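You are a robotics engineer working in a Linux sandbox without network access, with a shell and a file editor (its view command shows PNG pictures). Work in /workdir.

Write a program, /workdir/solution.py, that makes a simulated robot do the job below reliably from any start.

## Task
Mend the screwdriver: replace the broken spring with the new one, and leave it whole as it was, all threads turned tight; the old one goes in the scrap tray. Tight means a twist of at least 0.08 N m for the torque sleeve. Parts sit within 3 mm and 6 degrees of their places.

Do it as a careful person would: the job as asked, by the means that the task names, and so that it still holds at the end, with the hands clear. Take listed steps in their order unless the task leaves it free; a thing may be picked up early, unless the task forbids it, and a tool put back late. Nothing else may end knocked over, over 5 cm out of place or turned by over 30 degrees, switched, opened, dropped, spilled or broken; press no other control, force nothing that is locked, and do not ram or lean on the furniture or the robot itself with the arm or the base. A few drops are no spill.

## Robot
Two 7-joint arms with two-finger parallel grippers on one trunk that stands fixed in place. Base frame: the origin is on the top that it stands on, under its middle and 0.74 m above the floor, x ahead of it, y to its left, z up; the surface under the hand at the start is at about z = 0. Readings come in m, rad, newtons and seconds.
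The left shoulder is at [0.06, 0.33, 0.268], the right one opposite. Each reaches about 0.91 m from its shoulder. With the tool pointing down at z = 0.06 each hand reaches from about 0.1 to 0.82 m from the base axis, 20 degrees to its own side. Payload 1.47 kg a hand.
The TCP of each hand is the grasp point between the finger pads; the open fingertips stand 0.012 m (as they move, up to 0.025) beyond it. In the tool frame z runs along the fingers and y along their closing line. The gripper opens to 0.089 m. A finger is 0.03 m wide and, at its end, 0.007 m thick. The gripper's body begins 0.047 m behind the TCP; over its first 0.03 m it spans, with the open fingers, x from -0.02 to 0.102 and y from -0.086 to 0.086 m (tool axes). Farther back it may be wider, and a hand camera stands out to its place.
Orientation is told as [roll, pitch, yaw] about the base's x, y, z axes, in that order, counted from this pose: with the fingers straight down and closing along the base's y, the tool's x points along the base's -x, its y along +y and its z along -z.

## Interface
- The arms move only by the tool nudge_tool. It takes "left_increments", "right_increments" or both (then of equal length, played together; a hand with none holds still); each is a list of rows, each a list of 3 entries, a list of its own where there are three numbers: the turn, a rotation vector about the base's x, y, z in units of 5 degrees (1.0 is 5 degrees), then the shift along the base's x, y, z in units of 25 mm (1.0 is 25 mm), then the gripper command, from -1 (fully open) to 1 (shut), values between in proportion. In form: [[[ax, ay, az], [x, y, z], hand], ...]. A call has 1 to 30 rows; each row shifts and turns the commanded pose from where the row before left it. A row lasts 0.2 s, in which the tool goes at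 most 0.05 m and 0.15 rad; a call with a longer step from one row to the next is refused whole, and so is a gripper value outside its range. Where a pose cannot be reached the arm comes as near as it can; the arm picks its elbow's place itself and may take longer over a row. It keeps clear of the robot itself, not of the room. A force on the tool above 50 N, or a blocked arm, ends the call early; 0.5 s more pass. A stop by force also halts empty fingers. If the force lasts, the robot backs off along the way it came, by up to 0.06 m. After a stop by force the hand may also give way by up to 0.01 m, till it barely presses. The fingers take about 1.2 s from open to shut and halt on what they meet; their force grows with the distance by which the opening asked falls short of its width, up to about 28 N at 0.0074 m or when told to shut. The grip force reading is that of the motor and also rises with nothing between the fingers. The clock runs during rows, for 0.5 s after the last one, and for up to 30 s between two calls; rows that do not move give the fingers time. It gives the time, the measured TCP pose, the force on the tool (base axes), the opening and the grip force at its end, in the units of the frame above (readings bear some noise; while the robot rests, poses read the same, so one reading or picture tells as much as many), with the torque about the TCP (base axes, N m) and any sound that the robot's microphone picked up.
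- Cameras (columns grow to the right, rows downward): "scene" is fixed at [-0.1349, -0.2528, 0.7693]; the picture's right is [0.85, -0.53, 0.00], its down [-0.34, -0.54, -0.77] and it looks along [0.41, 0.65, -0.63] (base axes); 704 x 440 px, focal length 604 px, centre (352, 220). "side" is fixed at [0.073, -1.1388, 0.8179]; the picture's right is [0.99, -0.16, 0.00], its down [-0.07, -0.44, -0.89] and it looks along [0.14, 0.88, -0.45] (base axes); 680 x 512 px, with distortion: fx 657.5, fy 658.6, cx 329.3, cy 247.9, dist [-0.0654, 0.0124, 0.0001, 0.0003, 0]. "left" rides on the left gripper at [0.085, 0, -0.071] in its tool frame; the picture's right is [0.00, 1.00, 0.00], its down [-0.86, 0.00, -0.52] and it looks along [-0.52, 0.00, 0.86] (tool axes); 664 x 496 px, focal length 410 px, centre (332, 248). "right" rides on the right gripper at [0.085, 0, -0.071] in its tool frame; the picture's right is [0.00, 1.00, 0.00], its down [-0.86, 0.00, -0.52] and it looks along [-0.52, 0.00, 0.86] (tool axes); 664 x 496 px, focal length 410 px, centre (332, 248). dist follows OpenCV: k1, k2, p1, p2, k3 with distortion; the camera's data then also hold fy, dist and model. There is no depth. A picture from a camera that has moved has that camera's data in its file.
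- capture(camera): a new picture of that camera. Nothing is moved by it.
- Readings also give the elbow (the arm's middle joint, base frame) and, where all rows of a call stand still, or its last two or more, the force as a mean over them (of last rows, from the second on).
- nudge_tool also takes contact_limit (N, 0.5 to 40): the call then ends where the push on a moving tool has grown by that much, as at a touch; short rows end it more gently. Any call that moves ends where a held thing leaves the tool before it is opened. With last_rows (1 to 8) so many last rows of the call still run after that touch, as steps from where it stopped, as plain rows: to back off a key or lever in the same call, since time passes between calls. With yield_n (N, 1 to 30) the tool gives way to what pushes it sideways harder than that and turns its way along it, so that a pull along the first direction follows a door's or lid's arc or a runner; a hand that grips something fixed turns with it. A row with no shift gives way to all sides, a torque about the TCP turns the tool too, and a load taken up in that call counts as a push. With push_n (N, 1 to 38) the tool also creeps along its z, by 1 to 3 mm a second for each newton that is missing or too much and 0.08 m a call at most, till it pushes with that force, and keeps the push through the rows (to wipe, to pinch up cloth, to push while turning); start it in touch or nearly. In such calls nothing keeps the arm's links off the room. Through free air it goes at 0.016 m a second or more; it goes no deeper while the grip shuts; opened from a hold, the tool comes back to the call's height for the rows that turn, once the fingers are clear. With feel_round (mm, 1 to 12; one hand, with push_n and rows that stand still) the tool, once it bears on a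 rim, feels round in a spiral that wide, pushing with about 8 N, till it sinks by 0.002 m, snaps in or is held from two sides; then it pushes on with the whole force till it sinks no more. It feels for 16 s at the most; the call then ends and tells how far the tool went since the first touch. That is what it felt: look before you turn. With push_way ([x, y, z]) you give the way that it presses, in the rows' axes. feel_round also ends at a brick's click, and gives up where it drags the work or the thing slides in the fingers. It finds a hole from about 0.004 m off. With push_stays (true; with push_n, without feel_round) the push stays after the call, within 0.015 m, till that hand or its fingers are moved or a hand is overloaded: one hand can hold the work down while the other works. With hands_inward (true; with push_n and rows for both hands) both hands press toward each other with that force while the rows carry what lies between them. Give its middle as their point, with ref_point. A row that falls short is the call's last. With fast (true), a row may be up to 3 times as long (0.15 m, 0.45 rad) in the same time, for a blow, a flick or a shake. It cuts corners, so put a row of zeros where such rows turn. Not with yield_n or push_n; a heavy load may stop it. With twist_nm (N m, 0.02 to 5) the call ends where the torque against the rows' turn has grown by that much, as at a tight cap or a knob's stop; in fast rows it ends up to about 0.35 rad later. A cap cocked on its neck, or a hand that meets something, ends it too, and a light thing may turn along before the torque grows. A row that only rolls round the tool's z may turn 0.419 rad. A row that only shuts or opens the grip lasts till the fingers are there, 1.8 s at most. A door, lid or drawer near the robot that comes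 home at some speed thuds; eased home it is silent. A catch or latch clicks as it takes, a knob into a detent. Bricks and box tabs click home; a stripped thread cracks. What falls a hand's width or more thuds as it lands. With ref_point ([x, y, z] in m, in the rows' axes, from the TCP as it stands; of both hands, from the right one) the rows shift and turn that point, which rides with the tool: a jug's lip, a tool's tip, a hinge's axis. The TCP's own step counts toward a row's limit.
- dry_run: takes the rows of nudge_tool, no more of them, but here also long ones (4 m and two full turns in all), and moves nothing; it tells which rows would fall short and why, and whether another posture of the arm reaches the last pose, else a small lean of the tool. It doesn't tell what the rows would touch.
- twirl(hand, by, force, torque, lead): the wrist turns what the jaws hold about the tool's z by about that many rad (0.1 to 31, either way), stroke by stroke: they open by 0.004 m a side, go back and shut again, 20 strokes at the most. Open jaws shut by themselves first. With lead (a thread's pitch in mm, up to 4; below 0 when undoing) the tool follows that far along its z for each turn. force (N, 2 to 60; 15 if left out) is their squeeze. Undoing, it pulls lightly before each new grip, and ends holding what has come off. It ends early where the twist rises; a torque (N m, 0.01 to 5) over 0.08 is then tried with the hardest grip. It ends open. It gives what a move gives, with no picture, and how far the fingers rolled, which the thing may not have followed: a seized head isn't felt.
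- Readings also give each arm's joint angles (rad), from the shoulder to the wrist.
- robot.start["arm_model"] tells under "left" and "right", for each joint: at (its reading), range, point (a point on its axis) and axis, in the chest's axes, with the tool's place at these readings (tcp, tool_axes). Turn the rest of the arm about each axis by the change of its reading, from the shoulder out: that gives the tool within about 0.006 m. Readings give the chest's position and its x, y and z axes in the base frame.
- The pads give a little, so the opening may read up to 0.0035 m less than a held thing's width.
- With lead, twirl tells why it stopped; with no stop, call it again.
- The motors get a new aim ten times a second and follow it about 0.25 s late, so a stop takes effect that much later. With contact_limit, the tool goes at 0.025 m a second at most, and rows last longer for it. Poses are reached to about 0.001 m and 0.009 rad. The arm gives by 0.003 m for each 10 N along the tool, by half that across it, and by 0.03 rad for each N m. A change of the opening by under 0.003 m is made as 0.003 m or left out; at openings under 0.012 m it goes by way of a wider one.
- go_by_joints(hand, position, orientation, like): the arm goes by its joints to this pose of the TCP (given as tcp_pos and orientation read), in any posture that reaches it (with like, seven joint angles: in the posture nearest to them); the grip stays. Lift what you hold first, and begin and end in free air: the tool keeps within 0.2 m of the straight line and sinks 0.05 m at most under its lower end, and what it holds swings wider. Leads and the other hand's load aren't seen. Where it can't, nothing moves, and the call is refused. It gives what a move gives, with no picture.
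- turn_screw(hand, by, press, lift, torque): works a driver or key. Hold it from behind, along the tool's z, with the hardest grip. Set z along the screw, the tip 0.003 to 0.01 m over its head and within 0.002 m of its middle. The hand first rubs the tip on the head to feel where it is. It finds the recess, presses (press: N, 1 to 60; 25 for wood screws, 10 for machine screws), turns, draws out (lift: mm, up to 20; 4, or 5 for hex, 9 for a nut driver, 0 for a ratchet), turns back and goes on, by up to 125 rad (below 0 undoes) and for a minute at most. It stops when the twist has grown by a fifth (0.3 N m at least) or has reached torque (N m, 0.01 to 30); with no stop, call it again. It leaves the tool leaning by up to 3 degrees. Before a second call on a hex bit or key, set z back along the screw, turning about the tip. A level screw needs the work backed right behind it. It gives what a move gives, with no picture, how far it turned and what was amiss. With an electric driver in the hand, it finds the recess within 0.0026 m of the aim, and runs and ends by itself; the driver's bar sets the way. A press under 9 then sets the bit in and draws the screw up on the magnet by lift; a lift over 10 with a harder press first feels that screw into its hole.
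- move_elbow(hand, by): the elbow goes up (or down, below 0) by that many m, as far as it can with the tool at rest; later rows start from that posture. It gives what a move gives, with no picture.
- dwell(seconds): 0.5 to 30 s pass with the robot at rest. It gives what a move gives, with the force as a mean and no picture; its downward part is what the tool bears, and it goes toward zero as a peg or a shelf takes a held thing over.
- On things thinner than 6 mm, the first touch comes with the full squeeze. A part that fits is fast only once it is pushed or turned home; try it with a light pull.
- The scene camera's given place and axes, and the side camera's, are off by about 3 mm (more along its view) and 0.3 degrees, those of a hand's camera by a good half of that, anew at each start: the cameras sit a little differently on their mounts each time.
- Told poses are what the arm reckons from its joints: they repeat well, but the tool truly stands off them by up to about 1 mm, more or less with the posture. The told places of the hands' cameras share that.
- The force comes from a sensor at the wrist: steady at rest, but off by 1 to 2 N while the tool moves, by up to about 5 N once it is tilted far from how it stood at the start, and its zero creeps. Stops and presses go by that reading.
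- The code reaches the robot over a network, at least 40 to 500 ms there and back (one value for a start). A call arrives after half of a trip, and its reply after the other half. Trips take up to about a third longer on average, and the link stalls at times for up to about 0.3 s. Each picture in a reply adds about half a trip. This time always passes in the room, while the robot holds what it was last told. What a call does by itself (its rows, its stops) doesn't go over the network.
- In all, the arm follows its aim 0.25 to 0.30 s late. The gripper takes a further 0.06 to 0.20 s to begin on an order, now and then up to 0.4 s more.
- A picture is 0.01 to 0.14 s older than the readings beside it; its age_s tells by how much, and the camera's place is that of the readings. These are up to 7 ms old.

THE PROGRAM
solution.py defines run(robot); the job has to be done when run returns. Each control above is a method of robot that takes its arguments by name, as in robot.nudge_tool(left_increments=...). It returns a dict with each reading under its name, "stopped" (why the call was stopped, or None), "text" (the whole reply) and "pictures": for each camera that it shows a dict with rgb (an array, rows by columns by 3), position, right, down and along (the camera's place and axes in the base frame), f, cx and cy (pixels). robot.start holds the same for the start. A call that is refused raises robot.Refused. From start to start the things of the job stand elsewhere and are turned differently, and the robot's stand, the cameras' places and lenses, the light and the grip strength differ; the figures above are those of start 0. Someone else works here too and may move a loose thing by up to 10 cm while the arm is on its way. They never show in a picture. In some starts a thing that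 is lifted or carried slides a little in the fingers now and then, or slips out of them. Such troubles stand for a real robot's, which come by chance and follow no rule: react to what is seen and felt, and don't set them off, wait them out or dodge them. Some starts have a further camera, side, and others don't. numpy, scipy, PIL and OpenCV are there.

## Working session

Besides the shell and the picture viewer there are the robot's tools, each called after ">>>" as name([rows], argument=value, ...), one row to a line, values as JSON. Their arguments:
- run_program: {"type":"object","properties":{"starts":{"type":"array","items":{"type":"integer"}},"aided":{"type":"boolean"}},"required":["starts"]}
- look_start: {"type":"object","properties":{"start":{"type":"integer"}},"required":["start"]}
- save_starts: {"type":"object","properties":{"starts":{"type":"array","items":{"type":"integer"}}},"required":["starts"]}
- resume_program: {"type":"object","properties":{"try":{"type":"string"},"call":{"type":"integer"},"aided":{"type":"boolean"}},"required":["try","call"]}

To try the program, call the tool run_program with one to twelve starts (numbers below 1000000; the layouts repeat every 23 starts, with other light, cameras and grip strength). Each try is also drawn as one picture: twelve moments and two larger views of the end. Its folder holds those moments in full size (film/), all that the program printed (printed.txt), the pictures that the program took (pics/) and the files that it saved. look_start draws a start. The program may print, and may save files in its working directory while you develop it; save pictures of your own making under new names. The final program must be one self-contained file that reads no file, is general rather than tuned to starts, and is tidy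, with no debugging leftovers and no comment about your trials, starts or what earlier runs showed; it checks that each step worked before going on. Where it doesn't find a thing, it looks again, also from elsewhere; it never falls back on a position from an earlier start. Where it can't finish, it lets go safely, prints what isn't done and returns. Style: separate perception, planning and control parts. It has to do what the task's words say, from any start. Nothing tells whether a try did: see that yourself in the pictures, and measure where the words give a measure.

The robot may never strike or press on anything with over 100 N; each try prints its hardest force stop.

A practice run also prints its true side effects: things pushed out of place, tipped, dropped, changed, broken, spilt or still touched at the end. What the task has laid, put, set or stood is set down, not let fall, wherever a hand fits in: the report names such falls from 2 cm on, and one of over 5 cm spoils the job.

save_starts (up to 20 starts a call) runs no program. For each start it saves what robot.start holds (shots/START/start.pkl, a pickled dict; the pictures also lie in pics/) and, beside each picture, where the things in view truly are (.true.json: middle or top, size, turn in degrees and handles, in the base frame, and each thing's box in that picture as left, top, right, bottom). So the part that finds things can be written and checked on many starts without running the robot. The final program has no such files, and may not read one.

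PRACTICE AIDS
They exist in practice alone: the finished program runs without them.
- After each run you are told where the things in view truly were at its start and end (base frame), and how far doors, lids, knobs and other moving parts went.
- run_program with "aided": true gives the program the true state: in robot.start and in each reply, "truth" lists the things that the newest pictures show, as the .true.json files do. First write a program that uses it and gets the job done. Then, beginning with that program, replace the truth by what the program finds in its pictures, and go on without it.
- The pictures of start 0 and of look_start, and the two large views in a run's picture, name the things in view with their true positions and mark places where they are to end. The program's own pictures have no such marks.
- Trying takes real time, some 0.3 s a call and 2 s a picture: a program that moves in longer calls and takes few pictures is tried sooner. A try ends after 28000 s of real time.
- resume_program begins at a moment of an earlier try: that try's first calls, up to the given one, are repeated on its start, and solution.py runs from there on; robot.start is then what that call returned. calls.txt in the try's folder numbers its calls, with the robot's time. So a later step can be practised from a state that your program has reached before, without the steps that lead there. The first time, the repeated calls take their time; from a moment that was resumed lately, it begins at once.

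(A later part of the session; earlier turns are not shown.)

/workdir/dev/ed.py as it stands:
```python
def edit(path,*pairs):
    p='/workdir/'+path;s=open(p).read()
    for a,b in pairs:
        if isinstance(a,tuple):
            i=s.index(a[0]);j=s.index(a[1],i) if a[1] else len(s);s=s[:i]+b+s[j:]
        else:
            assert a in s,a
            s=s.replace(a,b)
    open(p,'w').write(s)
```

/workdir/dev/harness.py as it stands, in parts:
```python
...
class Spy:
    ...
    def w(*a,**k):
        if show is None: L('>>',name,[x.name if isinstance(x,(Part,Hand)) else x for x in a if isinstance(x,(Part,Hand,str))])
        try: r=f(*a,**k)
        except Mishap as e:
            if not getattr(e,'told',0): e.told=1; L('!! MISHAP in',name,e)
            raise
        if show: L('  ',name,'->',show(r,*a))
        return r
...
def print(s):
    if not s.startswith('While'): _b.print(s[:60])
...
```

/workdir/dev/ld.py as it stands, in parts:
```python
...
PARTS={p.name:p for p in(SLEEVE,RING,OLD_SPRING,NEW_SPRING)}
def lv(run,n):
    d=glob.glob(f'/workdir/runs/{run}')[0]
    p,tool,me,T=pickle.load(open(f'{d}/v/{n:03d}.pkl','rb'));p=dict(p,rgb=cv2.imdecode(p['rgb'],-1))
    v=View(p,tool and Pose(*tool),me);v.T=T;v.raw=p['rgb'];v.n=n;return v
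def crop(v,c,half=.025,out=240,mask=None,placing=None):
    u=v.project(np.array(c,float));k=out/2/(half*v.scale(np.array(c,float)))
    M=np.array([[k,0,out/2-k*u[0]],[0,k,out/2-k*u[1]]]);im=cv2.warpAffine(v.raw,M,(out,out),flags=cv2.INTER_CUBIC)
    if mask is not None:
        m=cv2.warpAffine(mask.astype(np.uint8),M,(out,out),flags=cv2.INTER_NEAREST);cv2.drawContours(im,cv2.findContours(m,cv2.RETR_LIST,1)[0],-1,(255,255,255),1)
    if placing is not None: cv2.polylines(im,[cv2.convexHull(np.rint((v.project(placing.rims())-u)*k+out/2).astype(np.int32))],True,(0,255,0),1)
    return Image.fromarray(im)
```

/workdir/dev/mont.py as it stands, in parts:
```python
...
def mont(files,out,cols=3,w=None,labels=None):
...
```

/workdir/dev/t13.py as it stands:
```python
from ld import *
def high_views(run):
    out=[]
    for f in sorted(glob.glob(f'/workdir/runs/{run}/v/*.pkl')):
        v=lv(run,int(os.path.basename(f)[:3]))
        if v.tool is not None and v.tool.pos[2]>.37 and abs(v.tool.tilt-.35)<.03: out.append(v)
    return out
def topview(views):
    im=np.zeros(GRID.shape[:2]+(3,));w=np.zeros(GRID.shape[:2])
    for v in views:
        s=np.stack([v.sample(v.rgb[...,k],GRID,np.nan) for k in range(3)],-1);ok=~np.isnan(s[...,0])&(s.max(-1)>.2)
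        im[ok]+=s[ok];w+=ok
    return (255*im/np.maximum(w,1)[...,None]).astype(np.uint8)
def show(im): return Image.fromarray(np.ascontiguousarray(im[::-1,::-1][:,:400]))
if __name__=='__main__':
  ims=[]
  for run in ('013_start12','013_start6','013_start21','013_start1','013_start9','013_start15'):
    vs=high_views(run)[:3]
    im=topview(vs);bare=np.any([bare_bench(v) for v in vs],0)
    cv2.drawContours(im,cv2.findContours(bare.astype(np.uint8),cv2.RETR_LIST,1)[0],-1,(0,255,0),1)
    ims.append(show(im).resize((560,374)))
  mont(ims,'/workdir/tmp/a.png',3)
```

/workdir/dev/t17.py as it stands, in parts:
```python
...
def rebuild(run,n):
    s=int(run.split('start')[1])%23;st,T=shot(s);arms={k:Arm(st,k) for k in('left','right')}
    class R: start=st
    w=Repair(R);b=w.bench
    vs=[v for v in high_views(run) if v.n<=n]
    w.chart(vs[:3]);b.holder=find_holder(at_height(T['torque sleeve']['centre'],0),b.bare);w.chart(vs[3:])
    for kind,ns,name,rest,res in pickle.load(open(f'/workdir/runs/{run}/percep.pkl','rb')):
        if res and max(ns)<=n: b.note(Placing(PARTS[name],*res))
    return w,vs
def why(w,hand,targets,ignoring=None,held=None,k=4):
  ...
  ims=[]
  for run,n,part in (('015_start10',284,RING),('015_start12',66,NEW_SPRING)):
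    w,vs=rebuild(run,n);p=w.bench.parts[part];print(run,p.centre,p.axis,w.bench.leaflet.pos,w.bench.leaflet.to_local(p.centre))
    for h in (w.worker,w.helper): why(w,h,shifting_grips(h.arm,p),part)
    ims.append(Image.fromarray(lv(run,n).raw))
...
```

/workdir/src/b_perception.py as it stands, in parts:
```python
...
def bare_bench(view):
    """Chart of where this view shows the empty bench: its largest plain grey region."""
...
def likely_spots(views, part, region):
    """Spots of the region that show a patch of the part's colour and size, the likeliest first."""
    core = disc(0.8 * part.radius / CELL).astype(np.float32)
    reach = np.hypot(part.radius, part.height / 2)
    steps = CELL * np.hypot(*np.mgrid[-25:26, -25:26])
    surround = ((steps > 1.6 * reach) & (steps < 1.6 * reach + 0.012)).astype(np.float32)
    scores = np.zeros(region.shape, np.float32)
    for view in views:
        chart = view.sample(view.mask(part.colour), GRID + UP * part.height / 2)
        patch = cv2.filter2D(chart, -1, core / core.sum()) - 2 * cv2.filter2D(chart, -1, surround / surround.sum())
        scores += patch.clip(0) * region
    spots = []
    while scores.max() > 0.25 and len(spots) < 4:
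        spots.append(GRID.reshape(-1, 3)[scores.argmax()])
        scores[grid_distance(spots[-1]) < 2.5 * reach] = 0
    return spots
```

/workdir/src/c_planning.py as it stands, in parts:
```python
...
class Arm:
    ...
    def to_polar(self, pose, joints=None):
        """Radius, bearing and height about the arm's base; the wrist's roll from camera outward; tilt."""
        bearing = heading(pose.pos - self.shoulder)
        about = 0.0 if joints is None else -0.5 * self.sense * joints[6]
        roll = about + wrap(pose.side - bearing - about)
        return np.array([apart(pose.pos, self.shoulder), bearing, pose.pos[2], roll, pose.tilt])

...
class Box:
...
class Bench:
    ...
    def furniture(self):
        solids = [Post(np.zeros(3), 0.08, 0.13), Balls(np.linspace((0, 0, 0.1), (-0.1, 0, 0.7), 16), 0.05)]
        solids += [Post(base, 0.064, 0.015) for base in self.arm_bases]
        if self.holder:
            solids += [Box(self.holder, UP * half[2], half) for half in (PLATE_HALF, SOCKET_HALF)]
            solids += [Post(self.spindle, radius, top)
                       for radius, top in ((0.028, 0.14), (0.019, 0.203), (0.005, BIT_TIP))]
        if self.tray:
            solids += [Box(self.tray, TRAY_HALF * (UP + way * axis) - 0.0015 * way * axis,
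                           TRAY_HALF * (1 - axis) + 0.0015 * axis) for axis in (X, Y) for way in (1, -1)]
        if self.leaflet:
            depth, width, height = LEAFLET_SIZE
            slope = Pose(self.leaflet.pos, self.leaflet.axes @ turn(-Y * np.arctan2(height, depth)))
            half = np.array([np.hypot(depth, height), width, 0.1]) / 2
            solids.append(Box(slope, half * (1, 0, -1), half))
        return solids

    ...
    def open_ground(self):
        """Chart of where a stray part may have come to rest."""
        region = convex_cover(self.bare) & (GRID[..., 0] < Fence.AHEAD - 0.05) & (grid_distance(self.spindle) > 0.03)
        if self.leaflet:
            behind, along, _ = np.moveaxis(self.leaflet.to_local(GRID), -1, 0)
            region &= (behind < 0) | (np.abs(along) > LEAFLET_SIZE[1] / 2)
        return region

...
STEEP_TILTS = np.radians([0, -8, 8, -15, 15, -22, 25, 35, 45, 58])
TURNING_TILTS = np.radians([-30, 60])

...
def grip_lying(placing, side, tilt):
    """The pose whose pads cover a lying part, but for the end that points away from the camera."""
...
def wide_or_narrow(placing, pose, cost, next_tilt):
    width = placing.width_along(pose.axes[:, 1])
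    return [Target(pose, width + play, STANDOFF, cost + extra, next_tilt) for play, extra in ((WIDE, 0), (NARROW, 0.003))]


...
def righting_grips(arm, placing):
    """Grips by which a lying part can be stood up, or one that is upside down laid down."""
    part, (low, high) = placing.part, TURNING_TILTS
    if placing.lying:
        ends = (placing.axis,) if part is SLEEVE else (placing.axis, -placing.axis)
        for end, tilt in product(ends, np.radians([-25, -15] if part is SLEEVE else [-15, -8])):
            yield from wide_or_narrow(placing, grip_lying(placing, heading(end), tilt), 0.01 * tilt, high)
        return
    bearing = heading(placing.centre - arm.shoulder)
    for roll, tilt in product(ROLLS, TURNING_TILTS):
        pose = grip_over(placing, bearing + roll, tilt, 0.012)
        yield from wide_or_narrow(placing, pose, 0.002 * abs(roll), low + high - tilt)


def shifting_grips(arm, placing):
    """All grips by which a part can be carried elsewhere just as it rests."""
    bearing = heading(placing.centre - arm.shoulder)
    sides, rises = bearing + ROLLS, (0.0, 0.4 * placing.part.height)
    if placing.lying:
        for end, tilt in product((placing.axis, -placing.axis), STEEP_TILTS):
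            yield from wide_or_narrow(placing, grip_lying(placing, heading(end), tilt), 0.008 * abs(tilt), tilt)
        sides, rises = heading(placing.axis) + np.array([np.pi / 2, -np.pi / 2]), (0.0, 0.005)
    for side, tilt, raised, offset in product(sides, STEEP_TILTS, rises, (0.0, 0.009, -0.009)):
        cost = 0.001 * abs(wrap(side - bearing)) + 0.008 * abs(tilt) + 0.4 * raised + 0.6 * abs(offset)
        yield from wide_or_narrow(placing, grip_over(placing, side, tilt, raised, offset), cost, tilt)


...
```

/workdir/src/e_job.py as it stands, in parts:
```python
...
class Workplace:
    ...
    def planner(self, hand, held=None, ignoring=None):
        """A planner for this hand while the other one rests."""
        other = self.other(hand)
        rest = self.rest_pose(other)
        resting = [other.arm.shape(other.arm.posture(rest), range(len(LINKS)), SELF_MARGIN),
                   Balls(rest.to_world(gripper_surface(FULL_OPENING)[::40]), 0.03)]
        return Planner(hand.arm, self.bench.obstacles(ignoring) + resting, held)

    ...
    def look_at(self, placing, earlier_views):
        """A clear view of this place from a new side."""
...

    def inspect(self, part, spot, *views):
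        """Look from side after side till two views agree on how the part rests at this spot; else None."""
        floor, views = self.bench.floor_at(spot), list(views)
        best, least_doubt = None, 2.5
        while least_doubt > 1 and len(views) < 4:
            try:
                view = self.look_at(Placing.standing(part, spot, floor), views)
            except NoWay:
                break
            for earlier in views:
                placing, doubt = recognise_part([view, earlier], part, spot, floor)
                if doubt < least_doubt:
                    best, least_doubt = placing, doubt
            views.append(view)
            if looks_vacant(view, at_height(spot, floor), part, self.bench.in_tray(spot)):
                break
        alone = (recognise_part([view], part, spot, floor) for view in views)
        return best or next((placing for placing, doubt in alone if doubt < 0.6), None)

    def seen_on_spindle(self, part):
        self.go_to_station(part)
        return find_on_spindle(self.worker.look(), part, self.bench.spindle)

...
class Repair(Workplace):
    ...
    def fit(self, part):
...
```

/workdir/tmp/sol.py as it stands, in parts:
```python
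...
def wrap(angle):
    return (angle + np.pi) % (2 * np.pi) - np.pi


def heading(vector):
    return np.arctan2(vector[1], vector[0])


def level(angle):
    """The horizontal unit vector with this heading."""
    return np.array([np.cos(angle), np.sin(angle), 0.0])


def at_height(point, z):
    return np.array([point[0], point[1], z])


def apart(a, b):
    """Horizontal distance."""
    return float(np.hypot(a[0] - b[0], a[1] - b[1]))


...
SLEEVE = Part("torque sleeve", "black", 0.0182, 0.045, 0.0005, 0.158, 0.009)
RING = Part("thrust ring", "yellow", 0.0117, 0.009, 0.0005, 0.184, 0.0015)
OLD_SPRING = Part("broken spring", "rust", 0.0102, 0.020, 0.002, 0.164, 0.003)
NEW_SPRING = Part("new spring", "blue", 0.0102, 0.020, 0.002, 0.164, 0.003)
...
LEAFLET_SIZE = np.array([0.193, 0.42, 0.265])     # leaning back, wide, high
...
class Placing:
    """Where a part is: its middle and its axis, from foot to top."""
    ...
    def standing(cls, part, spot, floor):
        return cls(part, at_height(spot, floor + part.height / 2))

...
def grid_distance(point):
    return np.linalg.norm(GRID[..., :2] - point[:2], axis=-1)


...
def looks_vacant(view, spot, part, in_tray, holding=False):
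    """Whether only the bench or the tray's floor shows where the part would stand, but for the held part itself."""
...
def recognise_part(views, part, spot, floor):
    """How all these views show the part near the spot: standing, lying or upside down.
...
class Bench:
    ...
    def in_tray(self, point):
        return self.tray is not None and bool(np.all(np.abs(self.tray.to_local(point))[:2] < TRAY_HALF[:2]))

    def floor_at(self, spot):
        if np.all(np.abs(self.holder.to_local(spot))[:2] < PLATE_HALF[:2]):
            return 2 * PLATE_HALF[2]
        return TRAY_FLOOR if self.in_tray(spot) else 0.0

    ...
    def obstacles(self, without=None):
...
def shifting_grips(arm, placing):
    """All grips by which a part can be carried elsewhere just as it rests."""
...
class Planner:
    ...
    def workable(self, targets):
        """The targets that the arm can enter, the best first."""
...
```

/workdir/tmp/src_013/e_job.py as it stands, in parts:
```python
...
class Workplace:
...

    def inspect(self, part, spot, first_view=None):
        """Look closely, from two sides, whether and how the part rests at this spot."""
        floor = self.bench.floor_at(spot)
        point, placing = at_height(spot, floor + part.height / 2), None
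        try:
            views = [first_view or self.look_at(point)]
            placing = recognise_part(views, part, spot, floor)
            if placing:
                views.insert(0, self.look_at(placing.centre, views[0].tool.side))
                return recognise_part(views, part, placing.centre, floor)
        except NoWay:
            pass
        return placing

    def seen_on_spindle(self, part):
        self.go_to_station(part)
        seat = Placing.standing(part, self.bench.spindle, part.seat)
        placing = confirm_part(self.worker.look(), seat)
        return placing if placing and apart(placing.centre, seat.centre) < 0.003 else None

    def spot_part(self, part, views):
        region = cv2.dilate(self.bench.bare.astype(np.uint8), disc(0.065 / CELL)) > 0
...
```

```bash
cd /workdir/dev; python3 - <<'E'
from ed import edit
edit('src/b_perception.py',
('''    scores = np.zeros(region.shape, np.float32)
    for view in views:
''','''    scores, vacant = np.zeros((2,) + region.shape, np.float32)
    for view in views:
'''),
('''        scores += patch.clip(0) * region
''','''        scores += patch.clip(0) * region
        if view.tool:
            vacant = np.maximum(vacant, bare_bench(view))
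    scores *= 1 - cv2.filter2D(vacant, -1, core / core.sum()) ** 2
'''))
edit('src/c_planning.py',
('np.radians([-30, 60])','np.radians([-28, 47])'),
('''        for end, tilt in product(ends, np.radians([-25, -15] if part is SLEEVE else [-15, -8])):
            yield from wide_or_narrow(placing, grip_lying(placing, heading(end), tilt), 0.01 * tilt, high)''',
'''        for end, tilt in product(ends, np.radians([-25, -20, -14])):
            yield from wide_or_narrow(placing, grip_lying(placing, heading(end), tilt), 0.05 * (tilt - low), high)'''),
('''            half = np.array([np.hypot(depth, height), width, 0.1]) / 2
            solids.append(Box(slope, half * (1, 0, -1), half))
''','''            for frame, length in ((slope, np.hypot(depth, height)), (self.leaflet, depth)):
                half = np.array([length, width, 0.012]) / 2
                solids.append(Box(frame, half * (1, 0, -1.3), half))
'''),
('(np.abs(along) > LEAFLET_SIZE[1] / 2)','(np.abs(along) > LEAFLET_SIZE[1] / 2 - 0.02)'),
)
E
cat > t19.py <<'E'
from t17 import *
import re
for d in sorted(x for g in sys.argv[1].split(',') for x in glob.glob('/workdir/runs/'+g)):
    run=os.path.basename(d);out=[];H=high_views(run);cnt=0
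    for l in open(d+'/log.txt'):
        m=re.match(r"\[\s*(\d+).*>> spot_part \['(.*)'\]",l)
        if not m or cnt>5: continue
        cnt+=1;n,p=int(m[1]),PARTS[m[2]];w,vs=rebuild(run,n)
        F=[lv(run,k) for k in (n+1,n+2) if os.path.exists(f'{d}/v/{k:03d}.pkl')];V=vs[-3:]+F
        t=next((v.T[p.name]['centre'] for v in V[::-1] if p.name in v.T),None)
        S=likely_spots(V,p,w.bench.open_ground())
        out.append(p.name[:3]+':'+''.join('T' if t and apart(s,t)<.02 else 'f' for s in S))
    print(run,*out)
E
python3 t19.py '015_start1*' > ../tmp/o1 & python3 t19.py '015_start[2-9]*,013_start1,013_start21,013_start12,014_start7,014_start21' > ../tmp/o2; wait; cat ../tmp/o1 ../tmp/o2
```

```text
015_start1 new:T new:T new:ffff new:Tff new:ffff new:Tff
015_start10 new:T new:T thr:Tfff
015_start11 new:T tor:Tfff
015_start12 new:T new:T
015_start13 new:T bro:Tfff tor:Tfff tor:ffTf
015_start16 new:T
015_start19 new:T thr:Tfff new:T
013_start1 new:T new:Tf tor:Tfff
013_start12 new:T new:T new:Tf new:T new:Tff new:Tfff
013_start21 new:T thr:Tfff
014_start21 new:T tor:Tfff bro:Tf
014_start7 new:T thr:Tff new:T thr:Tf thr:Tff
015_start21 new:T tor:ffTf new:T thr:Tfff
015_start6 new:T new:Tf thr:Tff bro:Tf
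015_start8 new:T thr:Tff tor:Tfff
```

```bash
cd /workdir/dev; python3 - <<'E'
from ed import edit
edit('src/e_job.py',
(('    def inspect(self','    def seen_on_spindle'),'''    def inspect(self, part, spot, first_view=None):
        """Look from side after side till two views agree on how the part rests at this spot; else None."""
        bench, floor = self.bench, self.bench.floor_at(spot)
        views, showing, best, least_doubt = [], [], None, 2.5
        while least_doubt > 1 and len(views) < (4 if showing else 2):
            try:
                view = first_view or self.look_at(Placing.standing(part, spot, floor), views)
            except NoWay:
                break
            views, first_view = views + [view], None
            bench.bare |= bare_bench(view) & (grid_distance(spot) < 0.15)
            placing, doubt = recognise_part([view], part, spot, floor)
            if placing:
                fits = [recognise_part([view, other], part, spot, floor) for other in showing]
                best, least_doubt = min(fits + [(placing, 1 + 2 * doubt), (best, least_doubt)], key=lambda fit: fit[1])
                showing.append(view)
            elif looks_vacant(view, at_height(spot, floor), part, bench.in_tray(spot)):
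                return None
        return best

'''))
edit('dev/t17.py',("        if res and max(ns)<=n: b.note","""        if kind=='recognise' and max(ns)<=n: b.bare|=bare_bench(lv(run,ns[0]))&(grid_distance(rest[0])<.15)
        if res and max(ns)<=n: b.note"""),
("for run,n,part in (('015_start10',284,RING),('015_start12',66,NEW_SPRING))","for run,n,part in (('015_start10',284,RING),('015_start12',66,NEW_SPRING),('015_start13',168,OLD_SPRING),('015_start6',230,OLD_SPRING))"),
("why(w,h,shifting_grips(h.arm,p),part)","why(w,h,shifting_grips(h.arm,p),part,k=2);print('  ->',any(w.planner(h,ignoring=part).workable(shifting_grips(h.arm,p))))"))
E
python3 t17.py
```

```text
015_start10 [0.28  0.061 0.012] [ 0.441 -0.897  0.   ] [0.305 0.28  0.   ] [-0.    -0.221  0.012]
  left -0.003 17 Clutter [ 0.35 -0.91  0.03  1.37  0.14] 0.0704
  left -0.003 17 Clutter [ 0.35 -0.91  0.03  1.37  0.14] 0.0704
  -> False
  right -0.003 17 Clutter [ 0.44  1.07  0.03 -0.61  0.14] 0.0702
  right -0.003 17 Clutter [ 0.44  1.07  0.03 -0.61  0.14] 0.0702
  -> False
015_start12 [0.322 0.194 0.01 ] [0.868 0.496 0.   ] [0.254 0.397 0.   ] [ 0.065 -0.204  0.01 ]
  left -0.0006 13 Box [ 0.31 -0.5   0.03  2.59  1.01] 0.0145
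  left -0.0016 13 Box [ 0.3  -0.5   0.03  2.58  1.01] 0.015
  -> False
  right -0.0006 13 Box [0.58 1.09 0.03 1.   1.01] 0.0145
  right -0.0016 13 Box [0.58 1.09 0.03 1.   1.01] 0.015
  -> False
015_start13 [0.104 0.399 0.01 ] [0. 0. 1.] [0.338 0.307 0.   ] [-0.25   0.019  0.01 ]
  left 0.0095 2 Post [0.09 0.97 0.04 2.9  0.61] hover
  left 0.0092 2 Post [ 0.08  1.01  0.04 -0.27  0.61] hover
  -> False
  right -0.0 10 Box [0.74 1.5  0.04 2.63 1.01] hover
  right -0.0002 10 Box [0.74 1.5  0.03 2.63 1.01] hover
  -> False
015_start6 [0.135 0.349 0.01 ] [0.617 0.787 0.   ] [0.356 0.205 0.   ] [-0.211  0.159  0.01 ]
  left -0.0022 4 Box [ 0.09  0.38  0.03 -2.62  1.01] hover
  left -0.0025 2 Post [ 0.07  0.32  0.03 -0.98  1.01] -0.0609
  -> False
  right -0.0074 20 Balls [0.7  1.45 0.03 2.6  1.01] hover
  right -0.009 20 Balls [0.7  1.45 0.03 2.6  1.01] hover
  -> False
```

```bash
cd /workdir/dev; python3 - <<'E'
from t17 import *
ims=[]
for run,n in (('015_start10',284),('015_start12',66),('015_start19',231)):
    w,vs=rebuild(run,n);b=w.bench;im=topview(vs[-3:]);c=b.obstacles()[-1]
    cv2.drawContours(im,cv2.findContours(b.bare.astype(np.uint8),cv2.RETR_LIST,1)[0],-1,(0,255,0),1)
    im[c.outside==0]=im[c.outside==0]//2+np.array([100,0,0],np.uint8)
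    ims.append(show(im).crop((60,30,360,234)).resize((540,367)))
mont(ims,'../tmp/a.png',3)
E
```

```text
(no output)
```

View /workdir/tmp/a.png

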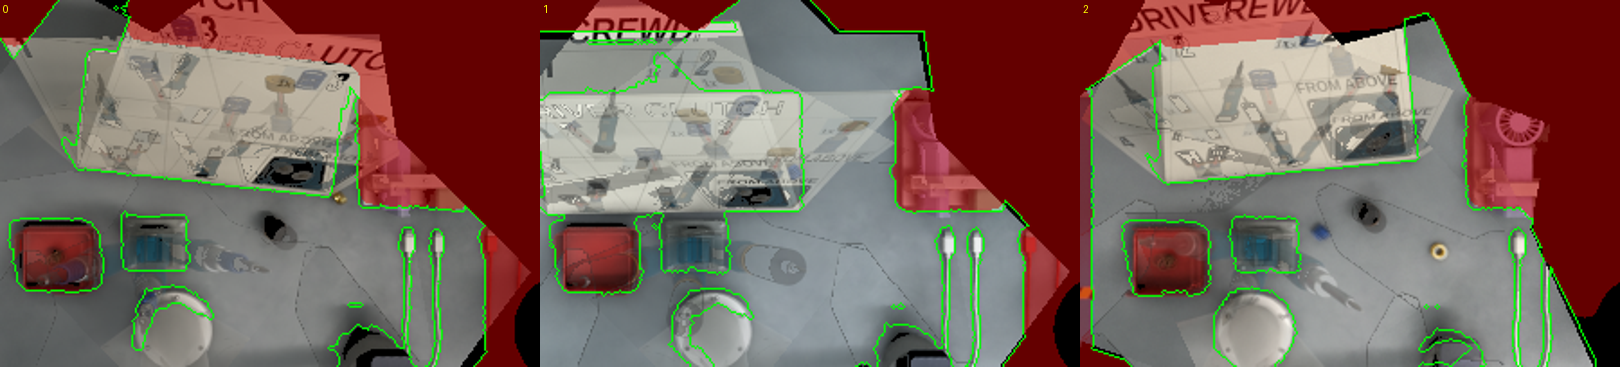

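```bash
cd /workdir/dev; python3 - <<'E'
from ed import edit
edit('src/c_planning.py',
(('''    if placing.lying:
        for end, tilt in product((placing.axis, -placing.axis), STEEP_TILTS)''','    for side, tilt, raised, offset'),'''    if placing.lying:
        sides = [heading(placing.axis) + quarter * np.pi / 2 + skew for quarter in range(4) for skew in (0, 0.4, -0.4)]
        rises = (0.0, 0.004)
'''),
('''        cost = 0.001 * abs(wrap(side - bearing)) + 0.008 * abs(tilt) + 0.4 * raised + 0.6 * abs(offset)
''','''        skew = abs(placing.axis @ level(side) * (placing.axis @ level(side + np.pi / 2)))
        cost = 0.001 * abs(wrap(side - bearing)) + 0.008 * abs(tilt) + 0.4 * raised + 0.6 * abs(offset) + 0.03 * skew
'''))
edit('dev/t17.py',("any(w.planner(h,ignoring=part).workable(shifting_grips(h.arm,p))))","[(h.arm.to_polar(t.pose).round(2),t.opening) for t in islice(w.planner(h,ignoring=part).workable(shifting_grips(h.arm,p)),1)])"),(",('015_start13',168,OLD_SPRING),('015_start6',230,OLD_SPRING)",""))
E
python3 t17.py
```

```text
015_start10 [0.28  0.061 0.012] [ 0.441 -0.897  0.   ] [0.305 0.28  0.   ] [-0.    -0.221  0.012]
  left 0.006 13 Box [ 0.34 -0.91  0.03  0.97  1.01] -0.0204
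  left 0.0053 13 Box [ 0.34 -0.91  0.03  0.97  1.01] -0.0204
  -> []
  right 0.006 13 Box [ 0.44  1.08  0.03 -1.02  1.01] -0.0203
  right 0.0053 13 Box [ 0.44  1.08  0.03 -1.02  1.01] -0.0203
  -> []
015_start12 [0.322 0.194 0.01 ] [0.868 0.496 0.   ] [0.254 0.397 0.   ] [ 0.065 -0.204  0.01 ]
  left -0.0001 13 Box [ 0.3  -0.48  0.03  2.97  0.79] hover
  left -0.0001 13 Box [ 0.3  -0.48  0.03  2.97  0.79] hover
  -> []
  right -0.0001 13 Box [0.58 1.09 0.03 1.39 0.79] 0.0266
  right -0.0001 13 Box [0.58 1.09 0.03 1.39 0.79] 0.0266
  -> []
```

```bash
cd /workdir && wc -l src/*.py && cat dev/build.sh && cat dev/inject.py
```

```text
  205 src/a_base.py
  430 src/b_perception.py
  485 src/c_planning.py
  171 src/d_control.py
  472 src/e_job.py
 1763 total
#!/bin/bash
# build.sh [dev ATTEMPTS]
cd /workdir; cat src/*.py > solution.py
if [ "$1" = dev ]; then sed "s/__ATTEMPTS__/${2:-ATTEMPTS}/" dev/harness.py >> solution.py; [ -n "$3" ] && cat $3 >> solution.py; fi
python3 -m py_compile solution.py && wc -l solution.py

# ---------------- dev: drop things on purpose to practise the recovery ----------------
_rng=np.random.default_rng(int.from_bytes(_os.urandom(4),'little')); _I={'left':None,'step':0}
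_g=Workplace.grip
def _grip(s,h,*a):
    _g(s,h,*a); _I['left']=int(_rng.integers(2,48)) if _rng.random()<.7 and _I['step']<1 else None
Workplace.grip=_grip
_p=Repair.persist
def _persist(s,*a):
    _I['step']=0; return _p(s,*a)
Repair.persist=_persist
_pl=Hand.play
def _play(s,rows,**lim):
    if s.held and _I['left'] is not None:
        k=_I['left']; _I['left']-=len(rows)
        if k<len(rows):
            _I['left']=None; _I['step']+=1; L('>> INJECT',s.held.part.name)
            o=1-2*(s.held.width_along(Y)+.006)/FULL_OPENING
            rows=(rows+[s.row()]*9)[:k+8]
            rows=[[r[0],r[1],o if k<=i<k+4 else r[2]] for i,r in enumerate(rows)]
            if len(rows)>30: _pl(s,rows[:-12],**lim); rows=rows[-12:]
    return _pl(s,rows,**lim)
Hand.play=_play
```

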